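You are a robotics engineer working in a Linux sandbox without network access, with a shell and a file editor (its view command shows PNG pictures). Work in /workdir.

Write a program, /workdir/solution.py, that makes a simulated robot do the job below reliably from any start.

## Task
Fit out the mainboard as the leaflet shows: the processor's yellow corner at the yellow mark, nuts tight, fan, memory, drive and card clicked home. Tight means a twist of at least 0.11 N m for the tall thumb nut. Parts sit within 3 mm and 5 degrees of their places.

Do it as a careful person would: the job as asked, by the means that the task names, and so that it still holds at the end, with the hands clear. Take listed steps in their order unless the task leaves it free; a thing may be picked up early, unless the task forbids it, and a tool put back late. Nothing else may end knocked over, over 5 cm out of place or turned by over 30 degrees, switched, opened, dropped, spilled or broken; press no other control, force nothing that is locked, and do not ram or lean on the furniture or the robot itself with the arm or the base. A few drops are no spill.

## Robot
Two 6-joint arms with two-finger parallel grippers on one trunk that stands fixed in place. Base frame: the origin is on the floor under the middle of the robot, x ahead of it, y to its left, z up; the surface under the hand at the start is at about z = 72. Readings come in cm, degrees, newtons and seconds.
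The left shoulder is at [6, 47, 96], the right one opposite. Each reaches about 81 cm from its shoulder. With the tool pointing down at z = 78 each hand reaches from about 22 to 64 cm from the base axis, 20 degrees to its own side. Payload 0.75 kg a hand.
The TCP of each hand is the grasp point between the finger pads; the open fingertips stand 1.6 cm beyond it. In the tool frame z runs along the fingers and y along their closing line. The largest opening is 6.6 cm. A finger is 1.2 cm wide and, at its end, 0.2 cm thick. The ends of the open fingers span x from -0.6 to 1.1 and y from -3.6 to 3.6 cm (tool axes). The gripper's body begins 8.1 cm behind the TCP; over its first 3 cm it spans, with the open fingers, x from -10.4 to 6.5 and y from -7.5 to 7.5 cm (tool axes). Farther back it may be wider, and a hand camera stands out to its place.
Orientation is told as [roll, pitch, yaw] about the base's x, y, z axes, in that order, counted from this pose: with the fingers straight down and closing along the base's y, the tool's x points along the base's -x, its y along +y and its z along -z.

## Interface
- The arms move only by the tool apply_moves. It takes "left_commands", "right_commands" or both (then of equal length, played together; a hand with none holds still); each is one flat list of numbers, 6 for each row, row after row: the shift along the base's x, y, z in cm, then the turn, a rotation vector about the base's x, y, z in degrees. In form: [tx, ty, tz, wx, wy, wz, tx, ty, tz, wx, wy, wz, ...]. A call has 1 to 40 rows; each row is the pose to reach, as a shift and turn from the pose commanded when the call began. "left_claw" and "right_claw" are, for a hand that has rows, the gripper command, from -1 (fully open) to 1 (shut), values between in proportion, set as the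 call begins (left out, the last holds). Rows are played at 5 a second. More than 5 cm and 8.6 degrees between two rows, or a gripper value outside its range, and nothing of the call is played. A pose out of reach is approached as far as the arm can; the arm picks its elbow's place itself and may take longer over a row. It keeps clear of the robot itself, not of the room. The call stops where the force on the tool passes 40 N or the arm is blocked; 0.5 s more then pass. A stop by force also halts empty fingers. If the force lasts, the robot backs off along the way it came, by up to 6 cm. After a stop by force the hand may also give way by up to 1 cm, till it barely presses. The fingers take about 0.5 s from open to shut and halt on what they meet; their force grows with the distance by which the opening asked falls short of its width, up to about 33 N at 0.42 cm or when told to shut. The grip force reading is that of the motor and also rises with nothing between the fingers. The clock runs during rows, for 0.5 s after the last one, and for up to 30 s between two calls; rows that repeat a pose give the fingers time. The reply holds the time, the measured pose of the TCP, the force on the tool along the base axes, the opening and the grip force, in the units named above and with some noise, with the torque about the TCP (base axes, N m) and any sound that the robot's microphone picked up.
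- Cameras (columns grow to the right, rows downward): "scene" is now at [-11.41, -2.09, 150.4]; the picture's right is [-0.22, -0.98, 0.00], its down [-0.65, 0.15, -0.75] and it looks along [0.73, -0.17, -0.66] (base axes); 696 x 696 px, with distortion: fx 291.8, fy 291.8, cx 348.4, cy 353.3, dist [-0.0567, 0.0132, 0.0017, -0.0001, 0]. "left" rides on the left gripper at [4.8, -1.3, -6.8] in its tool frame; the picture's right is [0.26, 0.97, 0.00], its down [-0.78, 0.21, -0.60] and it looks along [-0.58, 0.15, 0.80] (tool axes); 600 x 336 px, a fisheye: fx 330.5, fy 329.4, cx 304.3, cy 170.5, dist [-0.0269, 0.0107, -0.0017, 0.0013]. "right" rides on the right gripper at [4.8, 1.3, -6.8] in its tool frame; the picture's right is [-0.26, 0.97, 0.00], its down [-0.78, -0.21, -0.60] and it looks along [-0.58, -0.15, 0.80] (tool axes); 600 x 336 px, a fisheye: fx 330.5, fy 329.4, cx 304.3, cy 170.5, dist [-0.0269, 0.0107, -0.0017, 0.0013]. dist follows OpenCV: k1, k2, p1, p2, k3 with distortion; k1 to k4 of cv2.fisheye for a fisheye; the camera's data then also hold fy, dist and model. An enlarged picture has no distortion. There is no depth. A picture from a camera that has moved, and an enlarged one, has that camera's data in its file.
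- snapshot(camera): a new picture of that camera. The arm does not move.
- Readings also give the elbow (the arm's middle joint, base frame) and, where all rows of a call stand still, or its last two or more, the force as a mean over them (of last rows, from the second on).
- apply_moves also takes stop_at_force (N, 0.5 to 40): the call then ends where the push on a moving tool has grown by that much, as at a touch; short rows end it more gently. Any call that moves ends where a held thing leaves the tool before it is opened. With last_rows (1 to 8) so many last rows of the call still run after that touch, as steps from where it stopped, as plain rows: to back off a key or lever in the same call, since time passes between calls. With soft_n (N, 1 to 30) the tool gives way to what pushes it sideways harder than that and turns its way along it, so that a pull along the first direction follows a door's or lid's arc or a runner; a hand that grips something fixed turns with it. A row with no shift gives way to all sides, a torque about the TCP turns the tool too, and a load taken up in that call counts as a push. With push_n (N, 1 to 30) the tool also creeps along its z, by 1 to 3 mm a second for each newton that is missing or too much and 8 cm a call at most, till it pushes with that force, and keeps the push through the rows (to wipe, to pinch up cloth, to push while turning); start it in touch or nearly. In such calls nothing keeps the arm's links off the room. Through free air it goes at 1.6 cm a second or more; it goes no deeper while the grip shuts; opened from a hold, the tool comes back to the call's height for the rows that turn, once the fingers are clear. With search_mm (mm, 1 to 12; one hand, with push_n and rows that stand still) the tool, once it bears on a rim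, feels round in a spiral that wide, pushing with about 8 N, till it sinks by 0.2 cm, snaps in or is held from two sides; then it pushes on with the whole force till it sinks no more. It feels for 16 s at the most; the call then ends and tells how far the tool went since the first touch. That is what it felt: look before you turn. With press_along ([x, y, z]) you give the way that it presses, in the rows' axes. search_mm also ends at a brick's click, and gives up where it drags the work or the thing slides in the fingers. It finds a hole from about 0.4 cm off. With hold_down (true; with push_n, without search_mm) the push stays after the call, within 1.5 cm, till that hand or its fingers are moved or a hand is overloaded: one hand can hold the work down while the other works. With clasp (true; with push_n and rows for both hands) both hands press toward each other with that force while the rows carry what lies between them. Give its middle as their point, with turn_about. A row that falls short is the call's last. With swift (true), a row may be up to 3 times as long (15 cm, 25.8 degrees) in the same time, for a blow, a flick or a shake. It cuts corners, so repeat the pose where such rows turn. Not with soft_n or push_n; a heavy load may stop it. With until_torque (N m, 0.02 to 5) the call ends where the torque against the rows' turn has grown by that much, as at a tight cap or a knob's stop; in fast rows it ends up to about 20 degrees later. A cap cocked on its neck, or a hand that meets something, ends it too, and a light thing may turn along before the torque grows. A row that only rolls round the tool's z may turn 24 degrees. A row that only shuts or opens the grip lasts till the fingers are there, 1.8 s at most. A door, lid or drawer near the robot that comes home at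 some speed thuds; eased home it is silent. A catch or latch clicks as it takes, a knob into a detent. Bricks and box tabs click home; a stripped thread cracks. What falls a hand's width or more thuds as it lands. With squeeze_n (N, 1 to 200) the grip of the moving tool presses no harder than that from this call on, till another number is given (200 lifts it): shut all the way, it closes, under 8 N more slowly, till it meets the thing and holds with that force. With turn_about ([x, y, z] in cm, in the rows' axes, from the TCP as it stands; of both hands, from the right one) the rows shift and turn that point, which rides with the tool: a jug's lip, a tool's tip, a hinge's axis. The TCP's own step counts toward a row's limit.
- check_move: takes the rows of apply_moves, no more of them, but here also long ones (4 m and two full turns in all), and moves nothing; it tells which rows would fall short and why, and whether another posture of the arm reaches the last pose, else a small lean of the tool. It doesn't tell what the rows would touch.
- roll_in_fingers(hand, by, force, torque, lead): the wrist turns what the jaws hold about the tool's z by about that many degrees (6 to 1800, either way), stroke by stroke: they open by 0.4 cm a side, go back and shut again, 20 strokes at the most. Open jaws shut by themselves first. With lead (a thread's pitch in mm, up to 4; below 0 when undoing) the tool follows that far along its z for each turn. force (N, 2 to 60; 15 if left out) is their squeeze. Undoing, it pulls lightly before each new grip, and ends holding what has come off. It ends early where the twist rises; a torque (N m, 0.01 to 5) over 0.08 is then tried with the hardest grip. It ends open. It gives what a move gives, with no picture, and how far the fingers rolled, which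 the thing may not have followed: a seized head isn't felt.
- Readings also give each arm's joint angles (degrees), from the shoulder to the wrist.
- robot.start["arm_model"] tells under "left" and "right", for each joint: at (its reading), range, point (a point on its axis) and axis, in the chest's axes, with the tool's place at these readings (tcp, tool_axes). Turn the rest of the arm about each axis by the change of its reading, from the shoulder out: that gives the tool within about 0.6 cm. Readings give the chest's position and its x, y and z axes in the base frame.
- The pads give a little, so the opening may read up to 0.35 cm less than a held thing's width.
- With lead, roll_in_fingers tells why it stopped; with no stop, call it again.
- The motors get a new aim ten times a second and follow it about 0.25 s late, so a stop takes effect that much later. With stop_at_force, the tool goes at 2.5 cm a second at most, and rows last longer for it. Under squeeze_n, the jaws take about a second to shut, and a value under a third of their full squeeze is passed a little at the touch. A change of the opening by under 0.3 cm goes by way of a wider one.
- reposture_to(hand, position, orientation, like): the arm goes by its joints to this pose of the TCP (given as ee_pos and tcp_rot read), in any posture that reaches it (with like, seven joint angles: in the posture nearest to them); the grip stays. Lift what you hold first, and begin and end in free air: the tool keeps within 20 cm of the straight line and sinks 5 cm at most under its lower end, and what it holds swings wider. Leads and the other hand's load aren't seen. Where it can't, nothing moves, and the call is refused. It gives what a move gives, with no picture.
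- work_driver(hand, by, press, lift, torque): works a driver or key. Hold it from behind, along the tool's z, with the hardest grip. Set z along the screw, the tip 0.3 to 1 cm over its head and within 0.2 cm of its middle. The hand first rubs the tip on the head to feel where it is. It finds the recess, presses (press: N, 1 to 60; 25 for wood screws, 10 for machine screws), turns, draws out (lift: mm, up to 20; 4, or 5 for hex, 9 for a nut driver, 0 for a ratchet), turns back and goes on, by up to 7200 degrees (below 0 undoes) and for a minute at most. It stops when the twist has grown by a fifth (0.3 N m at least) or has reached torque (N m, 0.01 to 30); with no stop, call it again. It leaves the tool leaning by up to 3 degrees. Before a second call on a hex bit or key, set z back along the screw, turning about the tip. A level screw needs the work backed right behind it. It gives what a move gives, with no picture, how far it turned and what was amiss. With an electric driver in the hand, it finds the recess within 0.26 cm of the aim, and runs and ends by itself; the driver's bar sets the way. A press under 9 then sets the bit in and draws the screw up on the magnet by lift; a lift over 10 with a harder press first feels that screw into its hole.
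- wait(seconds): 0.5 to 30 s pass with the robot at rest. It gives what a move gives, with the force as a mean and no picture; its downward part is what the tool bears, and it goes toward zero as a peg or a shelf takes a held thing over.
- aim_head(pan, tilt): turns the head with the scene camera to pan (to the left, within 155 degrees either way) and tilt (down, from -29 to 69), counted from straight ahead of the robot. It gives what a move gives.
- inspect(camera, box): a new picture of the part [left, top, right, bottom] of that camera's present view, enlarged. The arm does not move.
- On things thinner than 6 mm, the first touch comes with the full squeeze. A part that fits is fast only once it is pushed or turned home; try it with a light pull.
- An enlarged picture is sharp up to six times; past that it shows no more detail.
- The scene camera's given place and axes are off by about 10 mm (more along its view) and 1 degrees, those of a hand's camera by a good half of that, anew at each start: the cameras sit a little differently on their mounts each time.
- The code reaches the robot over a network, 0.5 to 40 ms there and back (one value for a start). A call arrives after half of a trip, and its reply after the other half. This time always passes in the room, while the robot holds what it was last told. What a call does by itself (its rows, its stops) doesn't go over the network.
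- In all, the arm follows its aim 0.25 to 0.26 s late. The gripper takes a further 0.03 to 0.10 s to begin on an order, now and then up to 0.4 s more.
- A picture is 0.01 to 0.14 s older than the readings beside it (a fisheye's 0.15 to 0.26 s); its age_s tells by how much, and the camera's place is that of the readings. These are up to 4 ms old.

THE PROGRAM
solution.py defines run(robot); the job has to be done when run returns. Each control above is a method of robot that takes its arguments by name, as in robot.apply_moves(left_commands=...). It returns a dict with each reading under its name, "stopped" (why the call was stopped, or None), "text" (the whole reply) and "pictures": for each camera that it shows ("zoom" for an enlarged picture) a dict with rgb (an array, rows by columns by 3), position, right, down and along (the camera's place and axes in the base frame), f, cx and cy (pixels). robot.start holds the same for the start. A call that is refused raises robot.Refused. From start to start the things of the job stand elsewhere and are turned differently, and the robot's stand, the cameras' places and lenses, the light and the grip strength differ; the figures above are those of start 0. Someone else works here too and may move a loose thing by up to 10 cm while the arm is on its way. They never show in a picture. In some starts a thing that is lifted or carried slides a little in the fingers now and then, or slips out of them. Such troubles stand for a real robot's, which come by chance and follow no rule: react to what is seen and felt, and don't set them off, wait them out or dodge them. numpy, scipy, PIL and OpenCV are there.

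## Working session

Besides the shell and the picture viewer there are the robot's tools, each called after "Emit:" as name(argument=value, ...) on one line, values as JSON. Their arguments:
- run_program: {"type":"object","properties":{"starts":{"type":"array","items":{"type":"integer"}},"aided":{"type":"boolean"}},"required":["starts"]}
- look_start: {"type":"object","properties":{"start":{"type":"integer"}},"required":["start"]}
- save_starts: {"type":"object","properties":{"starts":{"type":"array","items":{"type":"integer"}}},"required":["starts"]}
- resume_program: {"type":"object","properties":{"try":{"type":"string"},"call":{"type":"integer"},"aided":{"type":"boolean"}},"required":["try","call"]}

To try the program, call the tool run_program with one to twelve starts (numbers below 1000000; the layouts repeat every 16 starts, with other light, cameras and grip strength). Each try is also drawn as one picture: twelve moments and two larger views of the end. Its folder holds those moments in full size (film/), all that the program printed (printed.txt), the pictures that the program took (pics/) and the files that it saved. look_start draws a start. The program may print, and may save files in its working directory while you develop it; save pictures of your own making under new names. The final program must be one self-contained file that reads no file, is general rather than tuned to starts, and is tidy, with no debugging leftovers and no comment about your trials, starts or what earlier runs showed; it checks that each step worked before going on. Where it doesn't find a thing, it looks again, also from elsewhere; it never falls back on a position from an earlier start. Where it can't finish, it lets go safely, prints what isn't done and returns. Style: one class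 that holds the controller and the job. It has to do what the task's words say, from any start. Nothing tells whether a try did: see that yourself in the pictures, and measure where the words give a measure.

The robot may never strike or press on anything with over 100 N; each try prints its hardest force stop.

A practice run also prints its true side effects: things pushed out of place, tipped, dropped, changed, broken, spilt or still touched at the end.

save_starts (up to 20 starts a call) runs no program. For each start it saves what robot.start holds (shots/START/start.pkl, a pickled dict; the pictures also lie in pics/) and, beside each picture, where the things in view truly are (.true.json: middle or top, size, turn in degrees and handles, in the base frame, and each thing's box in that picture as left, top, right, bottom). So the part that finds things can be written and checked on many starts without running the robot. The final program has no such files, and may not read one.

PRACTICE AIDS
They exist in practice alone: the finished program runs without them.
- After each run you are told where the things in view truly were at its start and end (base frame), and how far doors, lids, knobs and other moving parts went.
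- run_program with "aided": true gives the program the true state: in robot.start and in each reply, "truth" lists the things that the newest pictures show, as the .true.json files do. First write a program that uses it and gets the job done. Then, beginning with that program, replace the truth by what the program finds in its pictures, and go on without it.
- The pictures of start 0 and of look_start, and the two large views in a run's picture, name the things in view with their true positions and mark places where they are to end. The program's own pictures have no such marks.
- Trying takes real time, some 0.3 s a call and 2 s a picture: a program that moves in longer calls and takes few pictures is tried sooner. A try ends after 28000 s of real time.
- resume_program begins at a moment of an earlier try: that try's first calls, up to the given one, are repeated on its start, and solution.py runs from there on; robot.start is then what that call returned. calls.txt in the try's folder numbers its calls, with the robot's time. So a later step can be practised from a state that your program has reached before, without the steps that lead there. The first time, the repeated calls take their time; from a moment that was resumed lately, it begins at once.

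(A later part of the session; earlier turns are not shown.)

View /workdir/view/m.png

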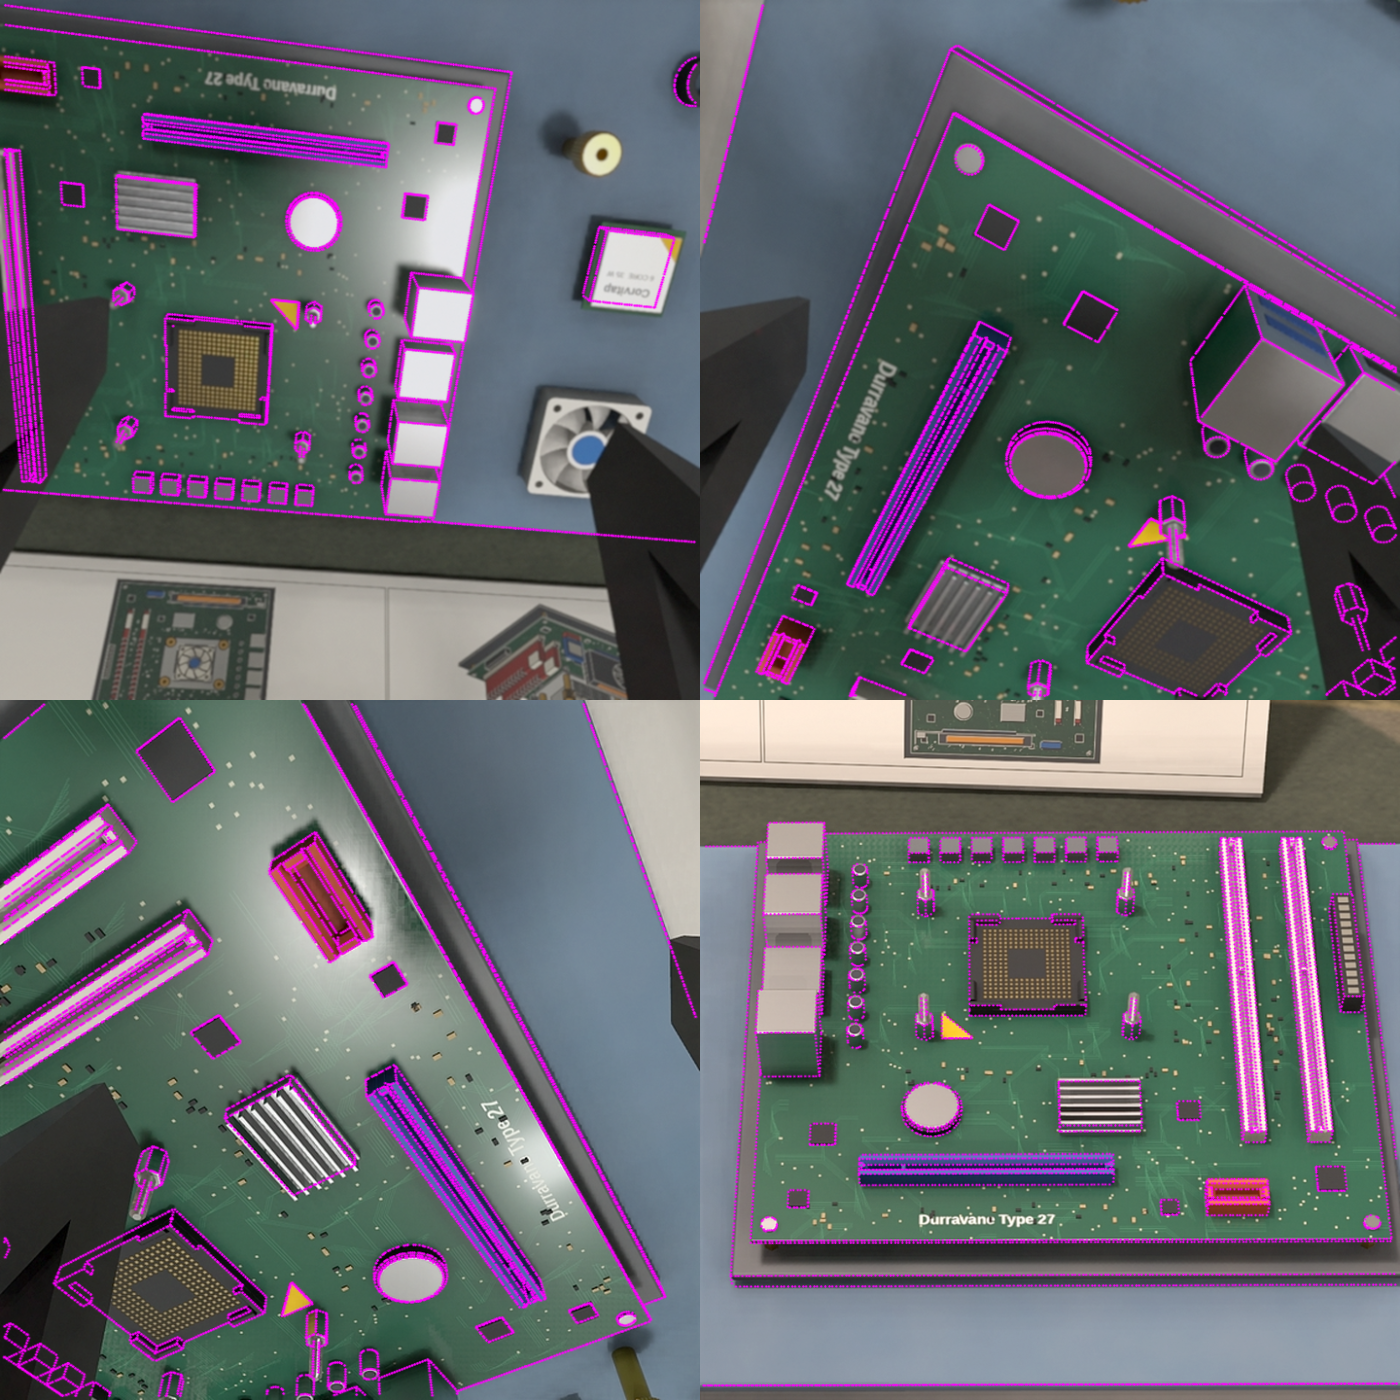

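```bash
cd /workdir && ls -la . src dev tools runs && wc -l src/* dev/*.py
```

```text
.:
total 48
drwxr-xr-x 10 agent agent 4096 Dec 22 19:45 .
drwxr-xr-x 22 root  root  4096 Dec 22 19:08 ..
drwxr-xr-x  2 agent agent 4096 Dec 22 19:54 dev
drwxr-xr-x  2 agent agent 4096 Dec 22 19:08 pics
drwxr-xr-x 18 agent agent 4096 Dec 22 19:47 runs
drwxr-xr-x 18 agent agent 4096 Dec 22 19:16 shots
-rw-r--r--  1 agent agent 2291 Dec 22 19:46 solution.py
drwxr-xr-x  2 agent agent 4096 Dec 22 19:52 src
drwxr-xr-x  3 agent agent 4096 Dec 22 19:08 start0
drwxr-xr-x  2 agent agent 4096 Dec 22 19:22 tools
drwxr-xr-x  2 agent agent 4096 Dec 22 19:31 view

dev:
total 83496
drwxr-xr-x  2 agent agent     4096 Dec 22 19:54 .
drwxr-xr-x 10 agent agent     4096 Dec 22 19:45 ..
-rw-r--r--  1 agent agent     2494 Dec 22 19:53 ba.py
-rw-r--r--  1 agent agent     2007 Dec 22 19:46 exp_head.py
-rw-r--r--  1 agent agent     1785 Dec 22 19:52 lib.py
-rw-r--r--  1 agent agent 68474161 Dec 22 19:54 obs_board.pkl
-rw-r--r--  1 agent agent     3462 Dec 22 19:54 par.json
-rw-r--r--  1 agent agent     3471 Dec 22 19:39 sfm.py
-rw-r--r--  1 agent agent 16990382 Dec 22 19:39 views.pkl

runs:
total 72
drwxr-xr-x 18 agent agent 4096 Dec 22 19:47 .
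drwxr-xr-x 10 agent agent 4096 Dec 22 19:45 ..
drwxr-xr-x  4 agent agent 4096 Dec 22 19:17 002_start0
drwxr-xr-x  4 agent agent 4096 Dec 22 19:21 003_start1
drwxr-xr-x  4 agent agent 4096 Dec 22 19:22 003_start10
drwxr-xr-x  4 agent agent 4096 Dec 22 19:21 003_start11
drwxr-xr-x  4 agent agent 4096 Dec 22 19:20 003_start14
drwxr-xr-x  4 agent agent 4096 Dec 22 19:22 003_start15
drwxr-xr-x  4 agent agent 4096 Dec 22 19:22 003_start2
drwxr-xr-x  4 agent agent 4096 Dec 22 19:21 003_start4
drwxr-xr-x  4 agent agent 4096 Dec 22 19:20 003_start5
drwxr-xr-x  4 agent agent 4096 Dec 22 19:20 003_start6
drwxr-xr-x  4 agent agent 4096 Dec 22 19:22 003_start7
drwxr-xr-x  4 agent agent 4096 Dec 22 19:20 003_start8
drwxr-xr-x  4 agent agent 4096 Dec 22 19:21 003_start9
drwxr-xr-x  4 agent agent 4096 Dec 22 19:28 004_start3
drwxr-xr-x  4 agent agent 4096 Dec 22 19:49 005_start12
drwxr-xr-x  4 agent agent 4096 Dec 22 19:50 005_start13

src:
total 44
drwxr-xr-x  2 agent agent 4096 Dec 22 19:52 .
drwxr-xr-x 10 agent agent 4096 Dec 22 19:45 ..
-rw-r--r--  1 agent agent 1994 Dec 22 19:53 a_geo.py
-rw-r--r--  1 agent agent 3792 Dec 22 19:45 b_solids.py
-rw-r--r--  1 agent agent 8604 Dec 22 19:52 c_models.py
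-rw-r--r--  1 agent agent 9593 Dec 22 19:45 d_vision.py
-rw-r--r--  1 agent agent 2869 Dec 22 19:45 e_arm.py

tools:
total 12
drwxr-xr-x  2 agent agent 4096 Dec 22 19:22 .
drwxr-xr-x 10 agent agent 4096 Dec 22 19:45 ..
-rw-r--r--  1 agent agent  722 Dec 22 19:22 mont.py
   68 src/a_geo.py
   78 src/b_solids.py
  123 src/c_models.py
  171 src/d_vision.py
   53 src/e_arm.py
   41 dev/ba.py
   29 dev/exp_head.py
   27 dev/lib.py
   51 dev/sfm.py
  641 total
```

```bash
cd /workdir && cat src/a_geo.py src/b_solids.py src/c_models.py
```

```text
from types import SimpleNamespace as Record

import cv2
import numpy as np
from scipy.spatial import ConvexHull
from scipy.spatial.transform import Rotation

# ---------------------------------------------------------------- poses (4 x 4, cm)

X, Y, Z = np.eye(3)
DEG = np.pi / 180


def pose(at=(0, 0, 0), turn=(0, 0, 0)):
    """A pose from a place and a rotation, given as a matrix or as a rotation vector in degrees."""
    turn = np.array(turn, float)
    T = np.eye(4)
    T[:3, :3] = turn if turn.ndim == 2 else Rotation.from_rotvec(turn, degrees=True).as_matrix()
    T[:3, 3] = at
    return T


def inv(T):
    return np.linalg.inv(T)


def unit(v):
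    return v / (np.linalg.norm(v, axis=-1, keepdims=True) + 1e-12)


def place(T, points):
    return np.asarray(points, float) @ T[:3, :3].T + T[:3, 3]


def nudge(T, step):
    """T shifted by step[:3] and turned about its own origin by step[3:] (degrees), in the outer axes."""
    return pose(T[:3, 3] + step[:3], pose(turn=step[3:])[:3, :3] @ T[:3, :3])


def step_to(goal, T):
    """The step that nudges T to goal."""
    turn = Rotation.from_matrix(goal[:3, :3] @ T[:3, :3].T).as_rotvec(degrees=True)
    return np.r_[goal[:3, 3] - T[:3, 3], turn]


def shifted(T, by):
    return pose(by) @ T


def spread(shift, turn):
    """The covariance of a step, from standard deviations in cm and degrees."""
    return np.diag(np.r_[np.broadcast_to(shift, 3), np.broadcast_to(turn, 3)].astype(float) ** 2)


def cross_matrix(v):
    return np.cross(np.asarray(v)[..., None, :], -np.eye(3))


def lever(offset):
    """Turns a step about one point into the same motion as a step about a point offset from it."""
    return np.block([[np.eye(3), -DEG * cross_matrix(offset)], [np.zeros((3, 3)), np.eye(3)]])


def spread_about(pivot, T, shift, turn):
    """The covariance of steps of T when all that is seen may shift, and turn about the pivot."""
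    carry = lever(T[:3, 3] - pivot)
    return carry @ spread(shift, turn) @ carry.T


# ---------------------------------------------------------------- shapes made of convex solids

FACES = 26


def box(x, y, z, colour):
    """A box between the given limits; a single number stands for plus and minus that."""
    x, y, z = [(-v, v) if np.isscalar(v) else v for v in (x, y, z)]
    return np.array([[a, b, c] for a in x for b in y for c in z], float), colour


def prism(outline, z, colour):
    return np.array([[a, b, c] for a, b in outline for c in z], float), colour


def disc(radius, z, colour, sides=FACES - 2):
    angles = np.arange(sides) * 2 * np.pi / sides
    return prism(radius * np.c_[np.cos(angles), np.sin(angles)], z, colour)


def moved(solids, at=(0, 0, 0), turn=(0, 0, 0)):
    T = pose(at, turn)
    return [(place(T, corners), colour) for corners, colour in solids]


def copies(solids, places):
    return [s for at in places for s in moved(solids, (*at, 0))]


def shape(solids, spacing=0.05):
    """Prepares solids for ray casting (face planes) and for fitting (points along their edges)."""
    planes, edges, first = [], [], 0
    for corners, _ in solids:
        hull = ConvexHull(corners)
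        faces = hull.equations[np.unique(hull.equations.round(5), axis=0, return_index=True)[1]]
        planes.append(np.r_[faces, np.repeat(faces[:1], FACES - len(faces), 0)])
        for f, others in enumerate(hull.neighbors):
            for k, g in enumerate(others):
                a, b = hull.equations[[f, g], :3]
                if g > f and a @ b < 0.9999:
                    edges.append([*(first + np.delete(hull.simplices[f], k)), *a, *b])
        first += len(corners)
    corners, edges = np.concatenate([c for c, _ in solids]), np.array(edges)
    ends = edges[:, :2].astype(int)
    run = corners[ends[:, 1]] - corners[ends[:, 0]]
    length = np.linalg.norm(run, axis=1)
    count = np.maximum(length / spacing, 1).astype(int) * (length > 0.03)
    edge = np.repeat(np.arange(len(edges)), count)
    part = (np.arange(len(edge)) - (np.cumsum(count) - count)[edge] + 0.5) / count[edge]
    low, high = (np.array([pick(c, 0) for c, _ in solids]) for pick in (np.min, np.max))
    return Record(planes=np.array(planes), colours=np.array([c for _, c in solids], float), low=low, high=high,
                  corners=corners, points=corners[ends[edge, 0]] + part[:, None] * run[edge],
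                  ends=ends[edge], part=part,
                  along=unit(run)[edge], weight=(length / np.maximum(count, 1))[edge],
                  normals=edges[edge, 2:].reshape(-1, 2, 3))


def cast(form, eye, rays):
    """Where rays from eye first meet a shape: the multiple of each ray, the solid and the face's normal."""
    rays32 = np.where(np.abs(rays) < 1e-9, 1e-9, rays).astype(np.float32)
    near, far = np.zeros((len(rays), len(form.low)), np.float32), np.float32(np.inf)
    for k in range(3):
        a, b = ((side[:, k] - eye[k]).astype(np.float32) / rays32[:, k, None] for side in (form.low, form.high))
        near, far = np.maximum(near, np.minimum(a, b)), np.minimum(far, np.maximum(a, b))
    ray, solid = np.nonzero(near <= far + 1e-5)
    slope = np.einsum('pfk,pk->pf', form.planes[solid, :, :3], rays[ray])
    slope[np.abs(slope) < 1e-12] = 1e-12
    reach = -(form.planes[..., :3] @ eye + form.planes[..., 3])[solid] / slope
    entry = np.where(slope < 0, reach, -np.inf)
    face, depth = entry.argmax(1), entry.max(1)
    hit = np.flatnonzero((depth > 0) & (depth <= np.where(slope > 0, reach, np.inf).min(1)))
    hit = hit[np.argsort(-depth[hit])]
    out = Record(depth=np.full(len(rays), np.inf), solid=np.full(len(rays), -1), normal=np.zeros((len(rays), 3)))
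    out.depth[ray[hit]], out.solid[ray[hit]] = depth[hit], solid[hit]
    out.normal[ray[hit]] = form.planes[solid[hit], face[hit], :3]
    return out


# ---------------------------------------------------------------- the kit (cm; colours are RGB and 1 if matt, 0 if shiny)

GREEN, BLUE, BLACK, GREY = (35, 100, 65, 1), (85, 115, 150, 1), (35, 35, 35, 1), (85, 85, 85, 1)
WHITE, YELLOW, RED, METAL = (215, 212, 205, 1), (230, 175, 25, 1), (150, 35, 35, 1), (170, 170, 170, 0)
BRASS, NAVY, ORANGE, AZURE = (190, 140, 25, 1), (25, 55, 150, 1), (225, 145, 30, 1), (45, 115, 205, 1)
SCARLET, SLATE, ALLOY = (190, 50, 25, 1), (62, 62, 72, 1), (175, 175, 178, 1)

KIT_TOP = 1.2


def slot(half_length, half_width, height, lip, groove, colour):
    """A connector along x: two walls whose inner sides slope down to a groove."""
    wall = [(groove, 0), (half_width, 0), (half_width, height), (lip, height), (groove, height - 1.5 * (lip - groove))]
    wall = moved([prism(wall, (-half_length, half_length), colour)], turn=np.c_[Y, Z, X])
    ends = copies([box(0.08, groove, (0, height - 0.05), colour)], [(k * (half_length - 0.08), 0) for k in (1, -1)])
    return wall + moved(wall, turn=180 * Z) + ends


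def corner_guides(outer, inner, start, z, colour):
    """Four angle pieces round a square."""
    pair = [box((start, outer), (inner, outer), z, colour), box((inner, outer), (start, inner), z, colour)]
    return [s for k in range(4) for s in moved(pair, turn=90 * k * Z)]


def mainboard():
    """The mainboard on its tray; the origin is on the table under its middle."""
    top = P('top', 2.6)
    socket = [box(P('sk', 2.25), P('sk', 2.25), (0, P('skh', .4)), BLACK),
              *corner_guides(P('sk', 2.25), P('ski', 1.95), P('sks', 1.05), (P('skh', .4), P('skg', .7)), BLACK)]
    stud = [disc(P('hex', .37), (0, P('hexh', 1.1)), METAL, 6), disc(P('studr', .19), (P('hexh', 1.1), P('studh', 2.2)), METAL)]
    socket += copies(stud, [(a * P('studx', 3), b * P('study', 4)) for a in (1, -1) for b in (1, -1)])
    parts = moved(socket, (P('sx', 2.7), P('sy', 1.4), 0))
    parts += copies(slot(P('ml', 7.0), P('mw', .45), P('mh', .7), P('mlip', .28), .1, WHITE), [(P('mx', 1.7), P('my1', -6.95)), (P('mx', 1.7), P('my2', -9.35))])
    parts += moved(slot(P('cl', 4.7), P('cw', .45), P('ch', .9), P('clip', .28), .1, NAVY), (P('cx', -6.8), P('cy', 3.05), 0), 90 * Z)
    parts += moved(slot(P('dl', 1.17), P('dw', .55), P('dh', .7), P('dlip', .38), .22, SCARLET), (P('dx', -8.1), P('dy', -6.15), 0), 90 * Z)
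    parts += moved([prism([(0, 0), (P('tri', 1.2), 0), (0, -P('tri', 1.2))], (0, .02), YELLOW)], (P('trix', -.64), P('triy', 4.73), 0))
    parts += moved([disc(P('batr', 1.1), (0, P('bath', .3)), BLACK), disc(P('batr2', 1.0), (P('bath', .3), P('bath2', .45)), METAL)], (P('batx', -4), P('baty', 5.1), 0))
    parts += moved([box(P('csl', 1.2), P('csw', 1.55), (0, P('csh', .6)), METAL)], (P('csx', -3.9), P('csy', -1.27), 0))
    parts += moved([box(P('pwl', 2.5), P('pww', .4), (0, P('pwh', 1.1)), BLACK)], (P('pwx', 3.1), P('pwy', -11.1), 0))
    for x, y, half in ((P('k1x', -5.02), P('k1y', 9.17), P('k1', .45)), (P('k2x', -7.86), P('k2y', 9.97), P('k2', .35)), (P('k3x', -4), P('k3y', -4.55), P('k3', .4)), (P('k4x', -8.26), P('k4y', -3.63), P('k4', .3)), (P('k5x', -7.06), P('k5y', -9.63), P('k5', .5))):
        parts += moved([box(half, half, (0, P('kh', .1)), BLACK)], (x, y, 0))
    parts += copies([box(P('chw', .4), P('chw', .4), (0, P('chh', .6)), GREY)], [(P('chx', 8.58), P('chy', -1.95) + P('chs', 1.267) * k) for k in range(7)])
    parts += copies([disc(P('cpr', .3), (0, P('cph', .9)), (*BLACK[:3], 0))], [(P('cpx', -.8) + P('cps', 1.33) * k, P('cpy', 8.0)) for k in range(7)])
    parts += copies([disc(P('scr', .3), (0, P('sch', .15)), METAL)], [(a * P('scx', 9.05), b * P('scy', 11)) for a in (1, -1) for b in (1, -1)])
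    for x, height in (((P('p1a', -2.38), P('p1b', -.3)), P('p1h', 3.0)), ((P('p2a', .8), P('p2b', 2.8)), P('p2h', 2.2)), ((P('p3a', 3.4), P('p3b', 5.4)), P('p3h', 3.4)), ((P('p4a', 6.3), P('p4b', 8.2)), P('p4h', 3.2))):
        parts += [box(x, (P('pya', 9.35), P('pyb', 11.5)), (0, height), METAL)]
    return [box(10.25, 12.25, (KIT_TOP, P('tray', 1.6)), GREY), box(P('bx', 9.7), P('by', 11.6), (top - .16, top), GREEN),
            *moved(parts, top * Z)]


def kit_board():
    """The blue board with its holders, in the mainboard's frame."""
    cup = [disc(P('cupr', .9), (0, P('cuph', 1.2)), BLACK)]
    rail = [box(P('rw', .9), P('rl', 7.2), (0, P('rh', .8)), BLACK)]
    holders = copies(cup, [(P('cupx', -10.8), P('cupy', 20) + P('cups', 4.2) * k) for k in range(4)])
    holders += copies(rail, [(P('rx', -10.3), P('ry', -23.5)), (P('rx', -10.3) + 5, P('ry', -23.5))])
    holders += moved([box(P('ew', .8), P('el', 1.4), (0, P('eh', .6)), BLACK)], (P('ex', -7.8), P('ey', -35), 0))
    holders += [box((P('f1a', 4.1), P('f1b', 5.1)), (P('f1c', -28.7), P('f1d', -19.3)), (0, P('fh', .8)), BLACK),
                box((P('f2a', 2.9), P('f1a', 4.1)), (P('f2c', -29.3), P('f2d', -20.3)), (0, P('fh2', .8)), BLACK)]
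    holders += moved([box(P('pedw', 1.1), P('pedw', 1.1), (0, 1.0), BLACK)], (-3.3, 19, 0))
    return [box((P('kxa', -14.3), P('kxb', 10.7)), (P('kya', -39), P('kyb', 39)), (P('kbot', .8), KIT_TOP), BLUE), *moved(holders, KIT_TOP * Z)]


def processor():
    lid, top = P('lid', 1.65), P('lidh', .47)
    mark = prism([(0, 0), (P('pm', .9), 0), (0, -P('pm', .9))], (top, top + .01), YELLOW)
    return [box(1.9, 1.9, (0, P('subh', .2)), (25, 80, 45, 1)), box(lid, lid, (P('subh', .2), top), WHITE),
            *moved([mark], (-P('pmo', 1.6), P('pmo', 1.6), 0))]


def heatsink():
    plate, fins = P('hp', .7), P('hf', 2.5)
    hole = [disc(P('hr', .27), (plate - .01, plate + .003), (*GREY[:3], 0))]
    fin = [box(P('hfl', 2.7), P('hft', .05), (plate, fins), ALLOY)]
    return [box(P('hbw', 1.6), P('hbw', 1.6), (0, P('hp0', .4)), METAL), box(3.7, 4.7, (P('hp0', .4), plate), ALLOY),
            box(P('hfl', 2.7), P('hfw', 2.7), (plate, fins), (105, 105, 105, 0)),
            *copies(hole, [(a * P('hx', 3), b * P('hy', 4)) for a in (1, -1) for b in (1, -1)]),
            *corner_guides(P('hgo', 2.85), P('hgi', 2.55), P('hgs', 1.7), (fins, P('hgh', 2.9)), BLACK)]


def nut():
    return [disc(P('ns', .42), (0, P('nh', 2.4)), BRASS), disc(P('nr', .8), (P('nh', 2.4), P('nt', 3.8)), BRASS),
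            disc(P('nb', .22), (P('nt', 3.8) - .01, P('nt', 3.8) + .003), BLACK)]


def fan():
    cut, top = P('fc', 2.3), P('ft', 1.5)
    frame = [(a * u, b * v) for a in (1, -1) for b in (1, -1) for u, v in ((2.5, cut), (cut, 2.5))]
    hole = [disc(P('fhr', .2), (top - .01, top + .003), BLACK)]
    return [prism(frame, (0, top), WHITE), disc(P('fr', 2.3), (top - .01, top + .002), (130, 128, 125, 0)),
            disc(P('fb', .72), (top - .01, P('fbh', 1.51)), AZURE),
            *copies(hole, [(a * P('fho', 2.05), b * P('fho', 2.05)) for a in (1, -1) for b in (1, -1)])]


def stick():
    """A memory stick along x, its label at -x."""
    half, top = P('sw', .33), P('st', 3.55)
    rib = [box(P('srw', .2), half + .015, (P('srz', 2.9), top + .015), (45, 40, 42, 1))]
    return [box(6.65, .08, (0, P('sb', .9)), BLACK), box(P('sl', 6.55), half, (P('sb', .9), top), RED),
            box((P('sla', -6.2), P('slb', -3.7)), half + .015, (P('slz', 2.3), top + .015), WHITE),
            *copies(rib, [(P('sr0', -1.9) + P('srs', .87) * k, 0) for k in range(10)])]


def drive():
    """The drive, its label toward -x."""
    half = P('vw', .4)
    return [box(P('vpw', .2), P('vpl', .9), (0, P('vb', .7)), BLACK), box(half, P('vl', 1.3), (P('vb', .7), P('vt', 3.6)), AZURE),
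            box((-half - .01, -half), P('vll', 1.05), (P('vla', 1.2), P('vlb', 3.0)), WHITE)]


def card():
    """The graphics card: the origin is under its contacts, the bracket at +y, the fan toward -x."""
    face, top, dark = P('gf', -1.4), P('gt', 6.3), (42, 46, 42, 1)
    rotor = [disc(P('gfr', 2.0), (0, .01), (25, 25, 25, 0)), disc(P('gfh', .65), (0, .02), (130, 140, 155, 0))]
    return [box(.08, (P('gya', -7.4), P('gyb', 7.4)), (P('gb', .8), P('gpt', 6.8)), dark),
            box(.08, (P('gca', -4.5), P('gcb', 4.5)), (0, P('gb', .8)), (120, 95, 35, 0)),
            box((face, -.08), (P('gsa', -7.0), P('gsb', 4.4)), (P('gs0', 1.2), top), SLATE),
            box((P('goa', -1.15), P('gob', -.35)), (P('goc', -6.0), P('god', 3.5)), (top, top + .01), ORANGE),
            box((P('gba', -1.5), P('gbb', .3)), (P('gyb', 7.4), P('gyb', 7.4) + .1), (P('gbc', .4), P('gbd', 7.0)), METAL),
            box((P('gpa', -1.0), -.08), (P('gpb', 6.2), P('gyb', 7.4)), (P('gpc', 2.8), P('gpd', 4.4)), METAL),
            *moved(rotor, (face, P('gfy', -1.3), P('gfz', 3.7)), -90 * Y)]
```

```bash
cd /workdir && cat src/d_vision.py src/e_arm.py
```

```text
# ---------------------------------------------------------------- fitting shapes to pictures


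def view_of(picture):
    """A picture with its lens and its camera's pose as the robot gives it."""
    u, _, v = np.linalg.svd(np.c_[picture['right'], picture['down'], picture['along']])
    return Record(rgb=np.asarray(picture['rgb'], np.float32), pose=pose(picture['position'], u @ v),
                  f=np.array([picture['f'], picture.get('fy', picture['f'])]),
                  centre=np.array([picture['cx'], picture['cy']]), blurred={},
                  model=picture.get('model'), dist=picture.get('dist'), gain=np.ones(3))


def project(view, points):
    seen = (points - view.pose[:3, 3]) @ view.pose[:3, :3]
    flat = seen[..., :2] / np.maximum(seen[..., 2:], 1e-3)
    r2 = np.minimum((flat ** 2).sum(-1, keepdims=True), 1e4) + 1e-12
    if view.model == 'fisheye':
        angle = np.arctan(np.sqrt(r2))
        flat = flat * angle * np.polyval([*view.dist[::-1], 1], angle ** 2) / np.sqrt(r2)
    elif view.model:
        k1, k2, p1, p2, k3 = view.dist
        flat = flat * (np.polyval([k3, k2, k1, 1], r2) + 2 * (flat @ [p2, p1])[..., None]) + r2 * [p2, p1]
    return view.centre + view.f * flat


def in_picture(view, pixels, margin=3):
    return ((pixels > margin) & (pixels < np.array(view.rgb.shape[1::-1]) - 1 - margin)).all(-1)


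def colours_at(view, pixels, blur=0.6):
    if blur not in view.blurred:
        view.blurred[blur] = cv2.GaussianBlur(view.rgb, (0, 0), blur)
    rows = pixels.reshape(len(pixels), -1, 2).astype(np.float32)
    found = cv2.remap(view.blurred[blur], rows, None, cv2.INTER_LINEAR, borderMode=cv2.BORDER_REPLICATE)
    return found.reshape(*pixels.shape[:-1], 3)


def look_along(view, things, rays):
    """The nearest of the things (shape, pose) on each ray: its number, depth, normal and shaded colour."""
    out = Record(thing=np.full(len(rays), -1), depth=np.full(len(rays), np.inf),
                 normal=np.zeros((len(rays), 3)), colour=np.zeros((len(rays), 4)))
    for k, (form, T) in enumerate(things):
        hit = cast(form, place(inv(T), view.pose[:3, 3]), rays @ T[:3, :3])
        nearer = hit.depth < out.depth
        out.thing[nearer], out.depth[nearer] = k, hit.depth[nearer]
        out.normal[nearer], out.colour[nearer] = hit.normal[nearer] @ T[:3, :3].T, form.colours[hit.solid[nearer]]
    out.colour[:, :3] *= 0.65 + 0.35 * out.normal[:, 2:].clip(0, 1)
    return out


def outline(view, form, T, others=(), side=1.2, count=700):
    """Points on the edges that a shape at T shows, with the colours to expect `side` pixels to either side."""
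    eye = view.pose[:3, 3]
    facing = np.einsum('nfk,nk->nf', form.normals, place(inv(T), eye) - form.points) > 0
    sharp = (form.normals[:, 0] * form.normals[:, 1]).sum(1) < 0.9
    index = np.flatnonzero((facing[:, 0] != facing[:, 1]) | (facing[:, 0] & sharp))
    points, along = place(T, form.points[index]), form.along[index] @ T[:3, :3].T
    pixels = project(view, points)
    run = (project(view, points + 0.01 * along) - pixels) / 0.01
    length = np.cumsum(np.linalg.norm(run, axis=1) * form.weight[index] * in_picture(view, pixels))
    gap = max(2.0, length[-1] / (2.5 * count))
    keep = np.flatnonzero(np.diff(length // gap, prepend=0))
    index, points, along, pixels, run = (a[keep] for a in (index, points, along, pixels, run))
    across, rays = unit(run[:, ::-1] * [1, -1]), points - eye
    aside = unit(np.cross(rays, along)) * 0.01
    aside *= side / ((project(view, points + aside) - pixels) * across).sum(1, keepdims=True)
    met = look_along(view, [(form, T), *others], np.r_[rays, rays + aside, rays - aside])
    thing, depth = met.thing.reshape(3, -1), met.depth.reshape(3, -1)
    normal, colour = met.normal.reshape(3, -1, 3), met.colour.reshape(3, -1, 4)
    slack = 1 - 0.04 / np.linalg.norm(rays, axis=1)
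    differ = (np.abs(colour[1] - colour[2]).sum(1) > 1) | ((normal[1] * normal[2]).sum(1) < 0.8)
    covered = ((thing[1:] > 0) & (depth[1:] < 1 - 12 * (1 - slack))).any(0)
    ok = (depth[0] > slack) & (differ | (thing[1] != thing[2])) & ~covered
    contrast = (colour[1, :, :3] - colour[2, :, :3]) * view.gain
    known = (colour[1:, :, 3] > 0).all(0) & (np.linalg.norm(contrast, axis=1) > 45)
    return Record(index=index[ok], points=points[ok], pixels=pixels[ok], across=across[ok], gap=gap,
                  contrast=(unit(contrast) * known[:, None])[ok], own=(thing[1:] == 0)[:, ok], colour=colour[1:, ok])


def sensitivity(view, edges, centre):
    """How the edge points move in the picture (2 x 6 each) as their shape is nudged about centre."""
    slopes = np.stack([project(view, edges.points + 0.01 * axis) - edges.pixels for axis in (X, Y, Z)], -1) / 0.01
    return np.concatenate([slopes, -DEG * slopes @ cross_matrix(edges.points - centre)], -1)


def strength(change, contrast):
    """The size of a change of colour, counting only the expected direction where there is one."""
    size = np.sqrt((change ** 2).sum(-1))
    return np.where(contrast.any(-1), (change * contrast).sum(-1).clip(0), 0.8 * size)


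def edge_marks(view, edges, reach):
    """For each edge point, the offsets and weights of the best few picture edges along its normal."""
    offsets = np.arange(-reach - 1.5, reach + 1.6, 0.5)
    line = edges.pixels[:, None] + offsets[:, None] * edges.across[:, None]
    along = edges.across[:, None, ::-1] * [1, -1]
    profile = sum(colours_at(view, line + k * along) for k in (-1.5, 0, 1.5)) / 3
    rise = strength(profile[:, 2:] - profile[:, :-2], edges.contrast[:, None])
    before, peak, after = rise[:, :-2], rise[:, 1:-1], rise[:, 2:]
    weight = peak / (peak + 2.5 + 0.04 * profile[:, 2:-2].mean(-1)) * ((peak >= before) & (peak > after))
    where = offsets[2:-2] + 0.25 * ((after - before) / np.maximum(2 * peak - before - after, 1e-6)).clip(-1, 1)
    best = np.argsort(-weight, 1)[:, :4]
    return np.take_along_axis(where, best, 1), np.take_along_axis(weight, best, 1) ** 2


def share_out(where, weight, width):
    """Shares each edge point among its marks: how far it is trusted, and the offset it asks for."""
    like = weight * np.exp(-0.5 * (where / width) ** 2)
    total = like.sum(1) + 1e-12
    return total / (total + 0.12), (like * where).sum(1) / total


def refine(view, form, T, prior, cov, others=(), reaches=(6, 3, 2)):
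    """Draws a shape from T onto the picture's edges, held by a prior pose with covariance cov."""
    stiff = inv(cov)
    for reach in reaches:
        edges = outline(view, form, T, others)
        if len(edges.index) < 12:
            return Record(pose=T, cov=cov, support=0.0, count=0, seen=0.0, score=0.0)
        where, weight = edge_marks(view, edges, reach)
        slopes = np.einsum('nk,nkj->nj', edges.across, sensitivity(view, edges, T[:3, 3]))
        off, step = step_to(T, prior), np.zeros(6)
        worth = min(edges.gap / 6, 1.0)
        for width in np.geomspace(reach / 2, max(reach / 5, 0.6), 7):
            trust, ask = share_out(where - (slopes @ step)[:, None], weight, width)
            info = (slopes.T * trust) @ slopes * worth / width ** 2
            step += np.linalg.solve(info + stiff, slopes.T @ (trust * ask) * worth / width ** 2 - stiff @ (off + step))
        T = nudge(T, step)
    agree = (weight * np.exp(-0.5 * ((where - (slopes @ step)[:, None]) / 0.7) ** 2)).max(1)
    agree = agree / (agree + 0.12) * 1.12
    strain = (off + step) @ stiff @ (off + step)
    return Record(pose=T, cov=inv(info / 4 + stiff), info=info / 4, support=agree.mean(), count=len(agree),
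                  seen=agree.sum() * edges.gap, score=agree.mean() - 0.002 * strain)


def match(view, edges, pixels, side):
    """How well the edges fit when put at each row of pixels, judged at a blur of about `side` pixels."""
    a, b = (colours_at(view, pixels + k * side * edges.across, 0.6 * side) for k in (1, -1))
    rise = strength(a - b, edges.contrast.astype(np.float32))
    return (rise / (rise + 8 + 0.08 * (a + b).mean(-1))).mean(1)


def fit(view, form, prior, cov, others=(), tries=3):
    """Finds a shape near its prior pose, searching as widely as the covariance asks."""
    edges = outline(view, form, prior, others, count=150)
    if len(edges.index) < 12:
        return refine(view, form, prior, prior, cov, others)
    root = np.linalg.cholesky(cov)
    doubt = np.sqrt(((sensitivity(view, edges, prior[:3, 3]) @ root) ** 2).sum((1, 2)).mean())
    starts = [prior]
    if doubt > 2.5:
        side = round(float(np.clip(doubt / 5, 1.5, 5)), 1)
        edges = outline(view, form, prior, others, side, 200)
        slopes = sensitivity(view, edges, prior[:3, 3]) @ root
        random = np.random.default_rng(0)
        draws, scale = random.normal(size=(2500, 6)) * 1.3, 1.3 * side / doubt
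        for _ in range(4):
            pixels = edges.pixels + np.tensordot(draws, slopes, (1, 2))
            value = match(view, edges, pixels, side) - 0.001 * (draws ** 2).sum(1)
            leaders = []
            for _ in range(10):
                leaders.append(value.argmax())
                value[np.abs(pixels[:, ::8] - pixels[leaders[-1], ::8]).mean((1, 2)) < 0.8 * side] = -1
            best = draws[leaders]
            draws = np.r_[best, np.repeat(best, 60, 0) + random.normal(size=(600, 6)) * scale]
            scale *= 0.7
        starts += [nudge(prior, root @ draw) for draw in best[:tries]]
    best = max((refine(view, form, T, prior, cov, others, (5, 3)) for T in starts), key=lambda found: found.score)
    return refine(view, form, best.pose, prior, cov, others, (2,))


# ---------------------------------------------------------------- the arms' kinematics

DOWN = np.diag([-1.0, 1.0, -1.0])
JOINTS = [0, 1, 3, 4, 5, 6]


def arm_of(model, chest):
    """An arm's joint axes, ranges and link lengths, from the robot's description of it."""
    points, axes = place(chest, np.array(model['point'])[JOINTS]), unit(np.array(model['axis'])[JOINTS]) @ chest[:3, :3].T
    at, tool = np.array(model['at'])[JOINTS], chest @ pose(model['tcp'], np.transpose(model['tool_axes']))
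    upper, fore = points[2] - points[1], points[4] - points[2]
    return Record(shoulder=points[1], sense=np.sign(axes[0, 2]), range=np.array(model['range'])[JOINTS],
                  upper=np.linalg.norm(upper), fore=np.linalg.norm(fore), hand=np.linalg.norm(tool[:3, 3] - points[4]),
                  crank=np.arccos(unit(upper) @ unit(fore)) / DEG - at[2])


def forward(arm, q):
    """The tool's pose at joint angles q, and the joints' places and axes."""
    s = arm.sense
    links = [(0, s * Z, q[0]), (0, Y, q[1] - arm.crank), (arm.upper, Y, q[2] + arm.crank),
             (0, s * Z, q[3]), (arm.fore, Y, q[4]), (0, s * Z, q[5])]
    T, points, axes = pose(arm.shoulder), [], []
    for length, axis, angle in links:
        T = T @ pose(length * Z, axis * angle)
        points.append(T[:3, 3])
        axes.append(T[:3, :3] @ axis)
    return T @ pose(arm.hand * Z), np.array(points), np.array(axes)


def jacobian(arm, q):
    """The tool's step (cm, degrees) for a degree of each joint."""
    T, points, axes = forward(arm, q)
    return np.r_[np.cross(axes, T[:3, 3] - points).T * DEG, axes.T]


def inverse(arm, T):
    """Joint angles for tool poses (elbow up), and by how many degrees they stay clear of limits and of full stretch."""
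    wrist = T[..., :3, 3] - arm.hand * T[..., :3, 2] - arm.shoulder
    out, up = np.hypot(wrist[..., 0], wrist[..., 1]), wrist[..., 2]
    fold = (out ** 2 + up ** 2 - arm.upper ** 2 - arm.fore ** 2) / (2 * arm.upper * arm.fore)
    bend = np.arccos(fold.clip(-1, 1))
    swing = np.arctan2(wrist[..., 1], wrist[..., 0])
    lean = np.arctan2(out, up) - np.arctan2(arm.fore * np.sin(bend), arm.upper + arm.fore * np.cos(bend))
    fore = Rotation.from_euler('ZY', np.stack([swing, lean + bend], -1).reshape(-1, 2)).as_matrix()
    rest = np.swapaxes(fore, 1, 2).reshape(*swing.shape, 3, 3) @ T[..., :3, :3]
    q = np.stack([arm.sense * swing, lean + arm.crank * DEG, bend - arm.crank * DEG,
                  arm.sense * np.arctan2(rest[..., 1, 2], rest[..., 0, 2]), np.arccos(rest[..., 2, 2].clip(-1, 1)),
                  arm.sense * np.arctan2(rest[..., 2, 1], -rest[..., 2, 0])], -1) / DEG
    room = np.minimum(q - arm.range[:, 0], arm.range[:, 1] - q).min(-1)
    room = np.minimum.reduce([room, bend / DEG - 8 - 100 * (fold - 1).clip(0), q[..., 4] - 12, 100 - np.abs(q[..., 3])])
    return q, room
```

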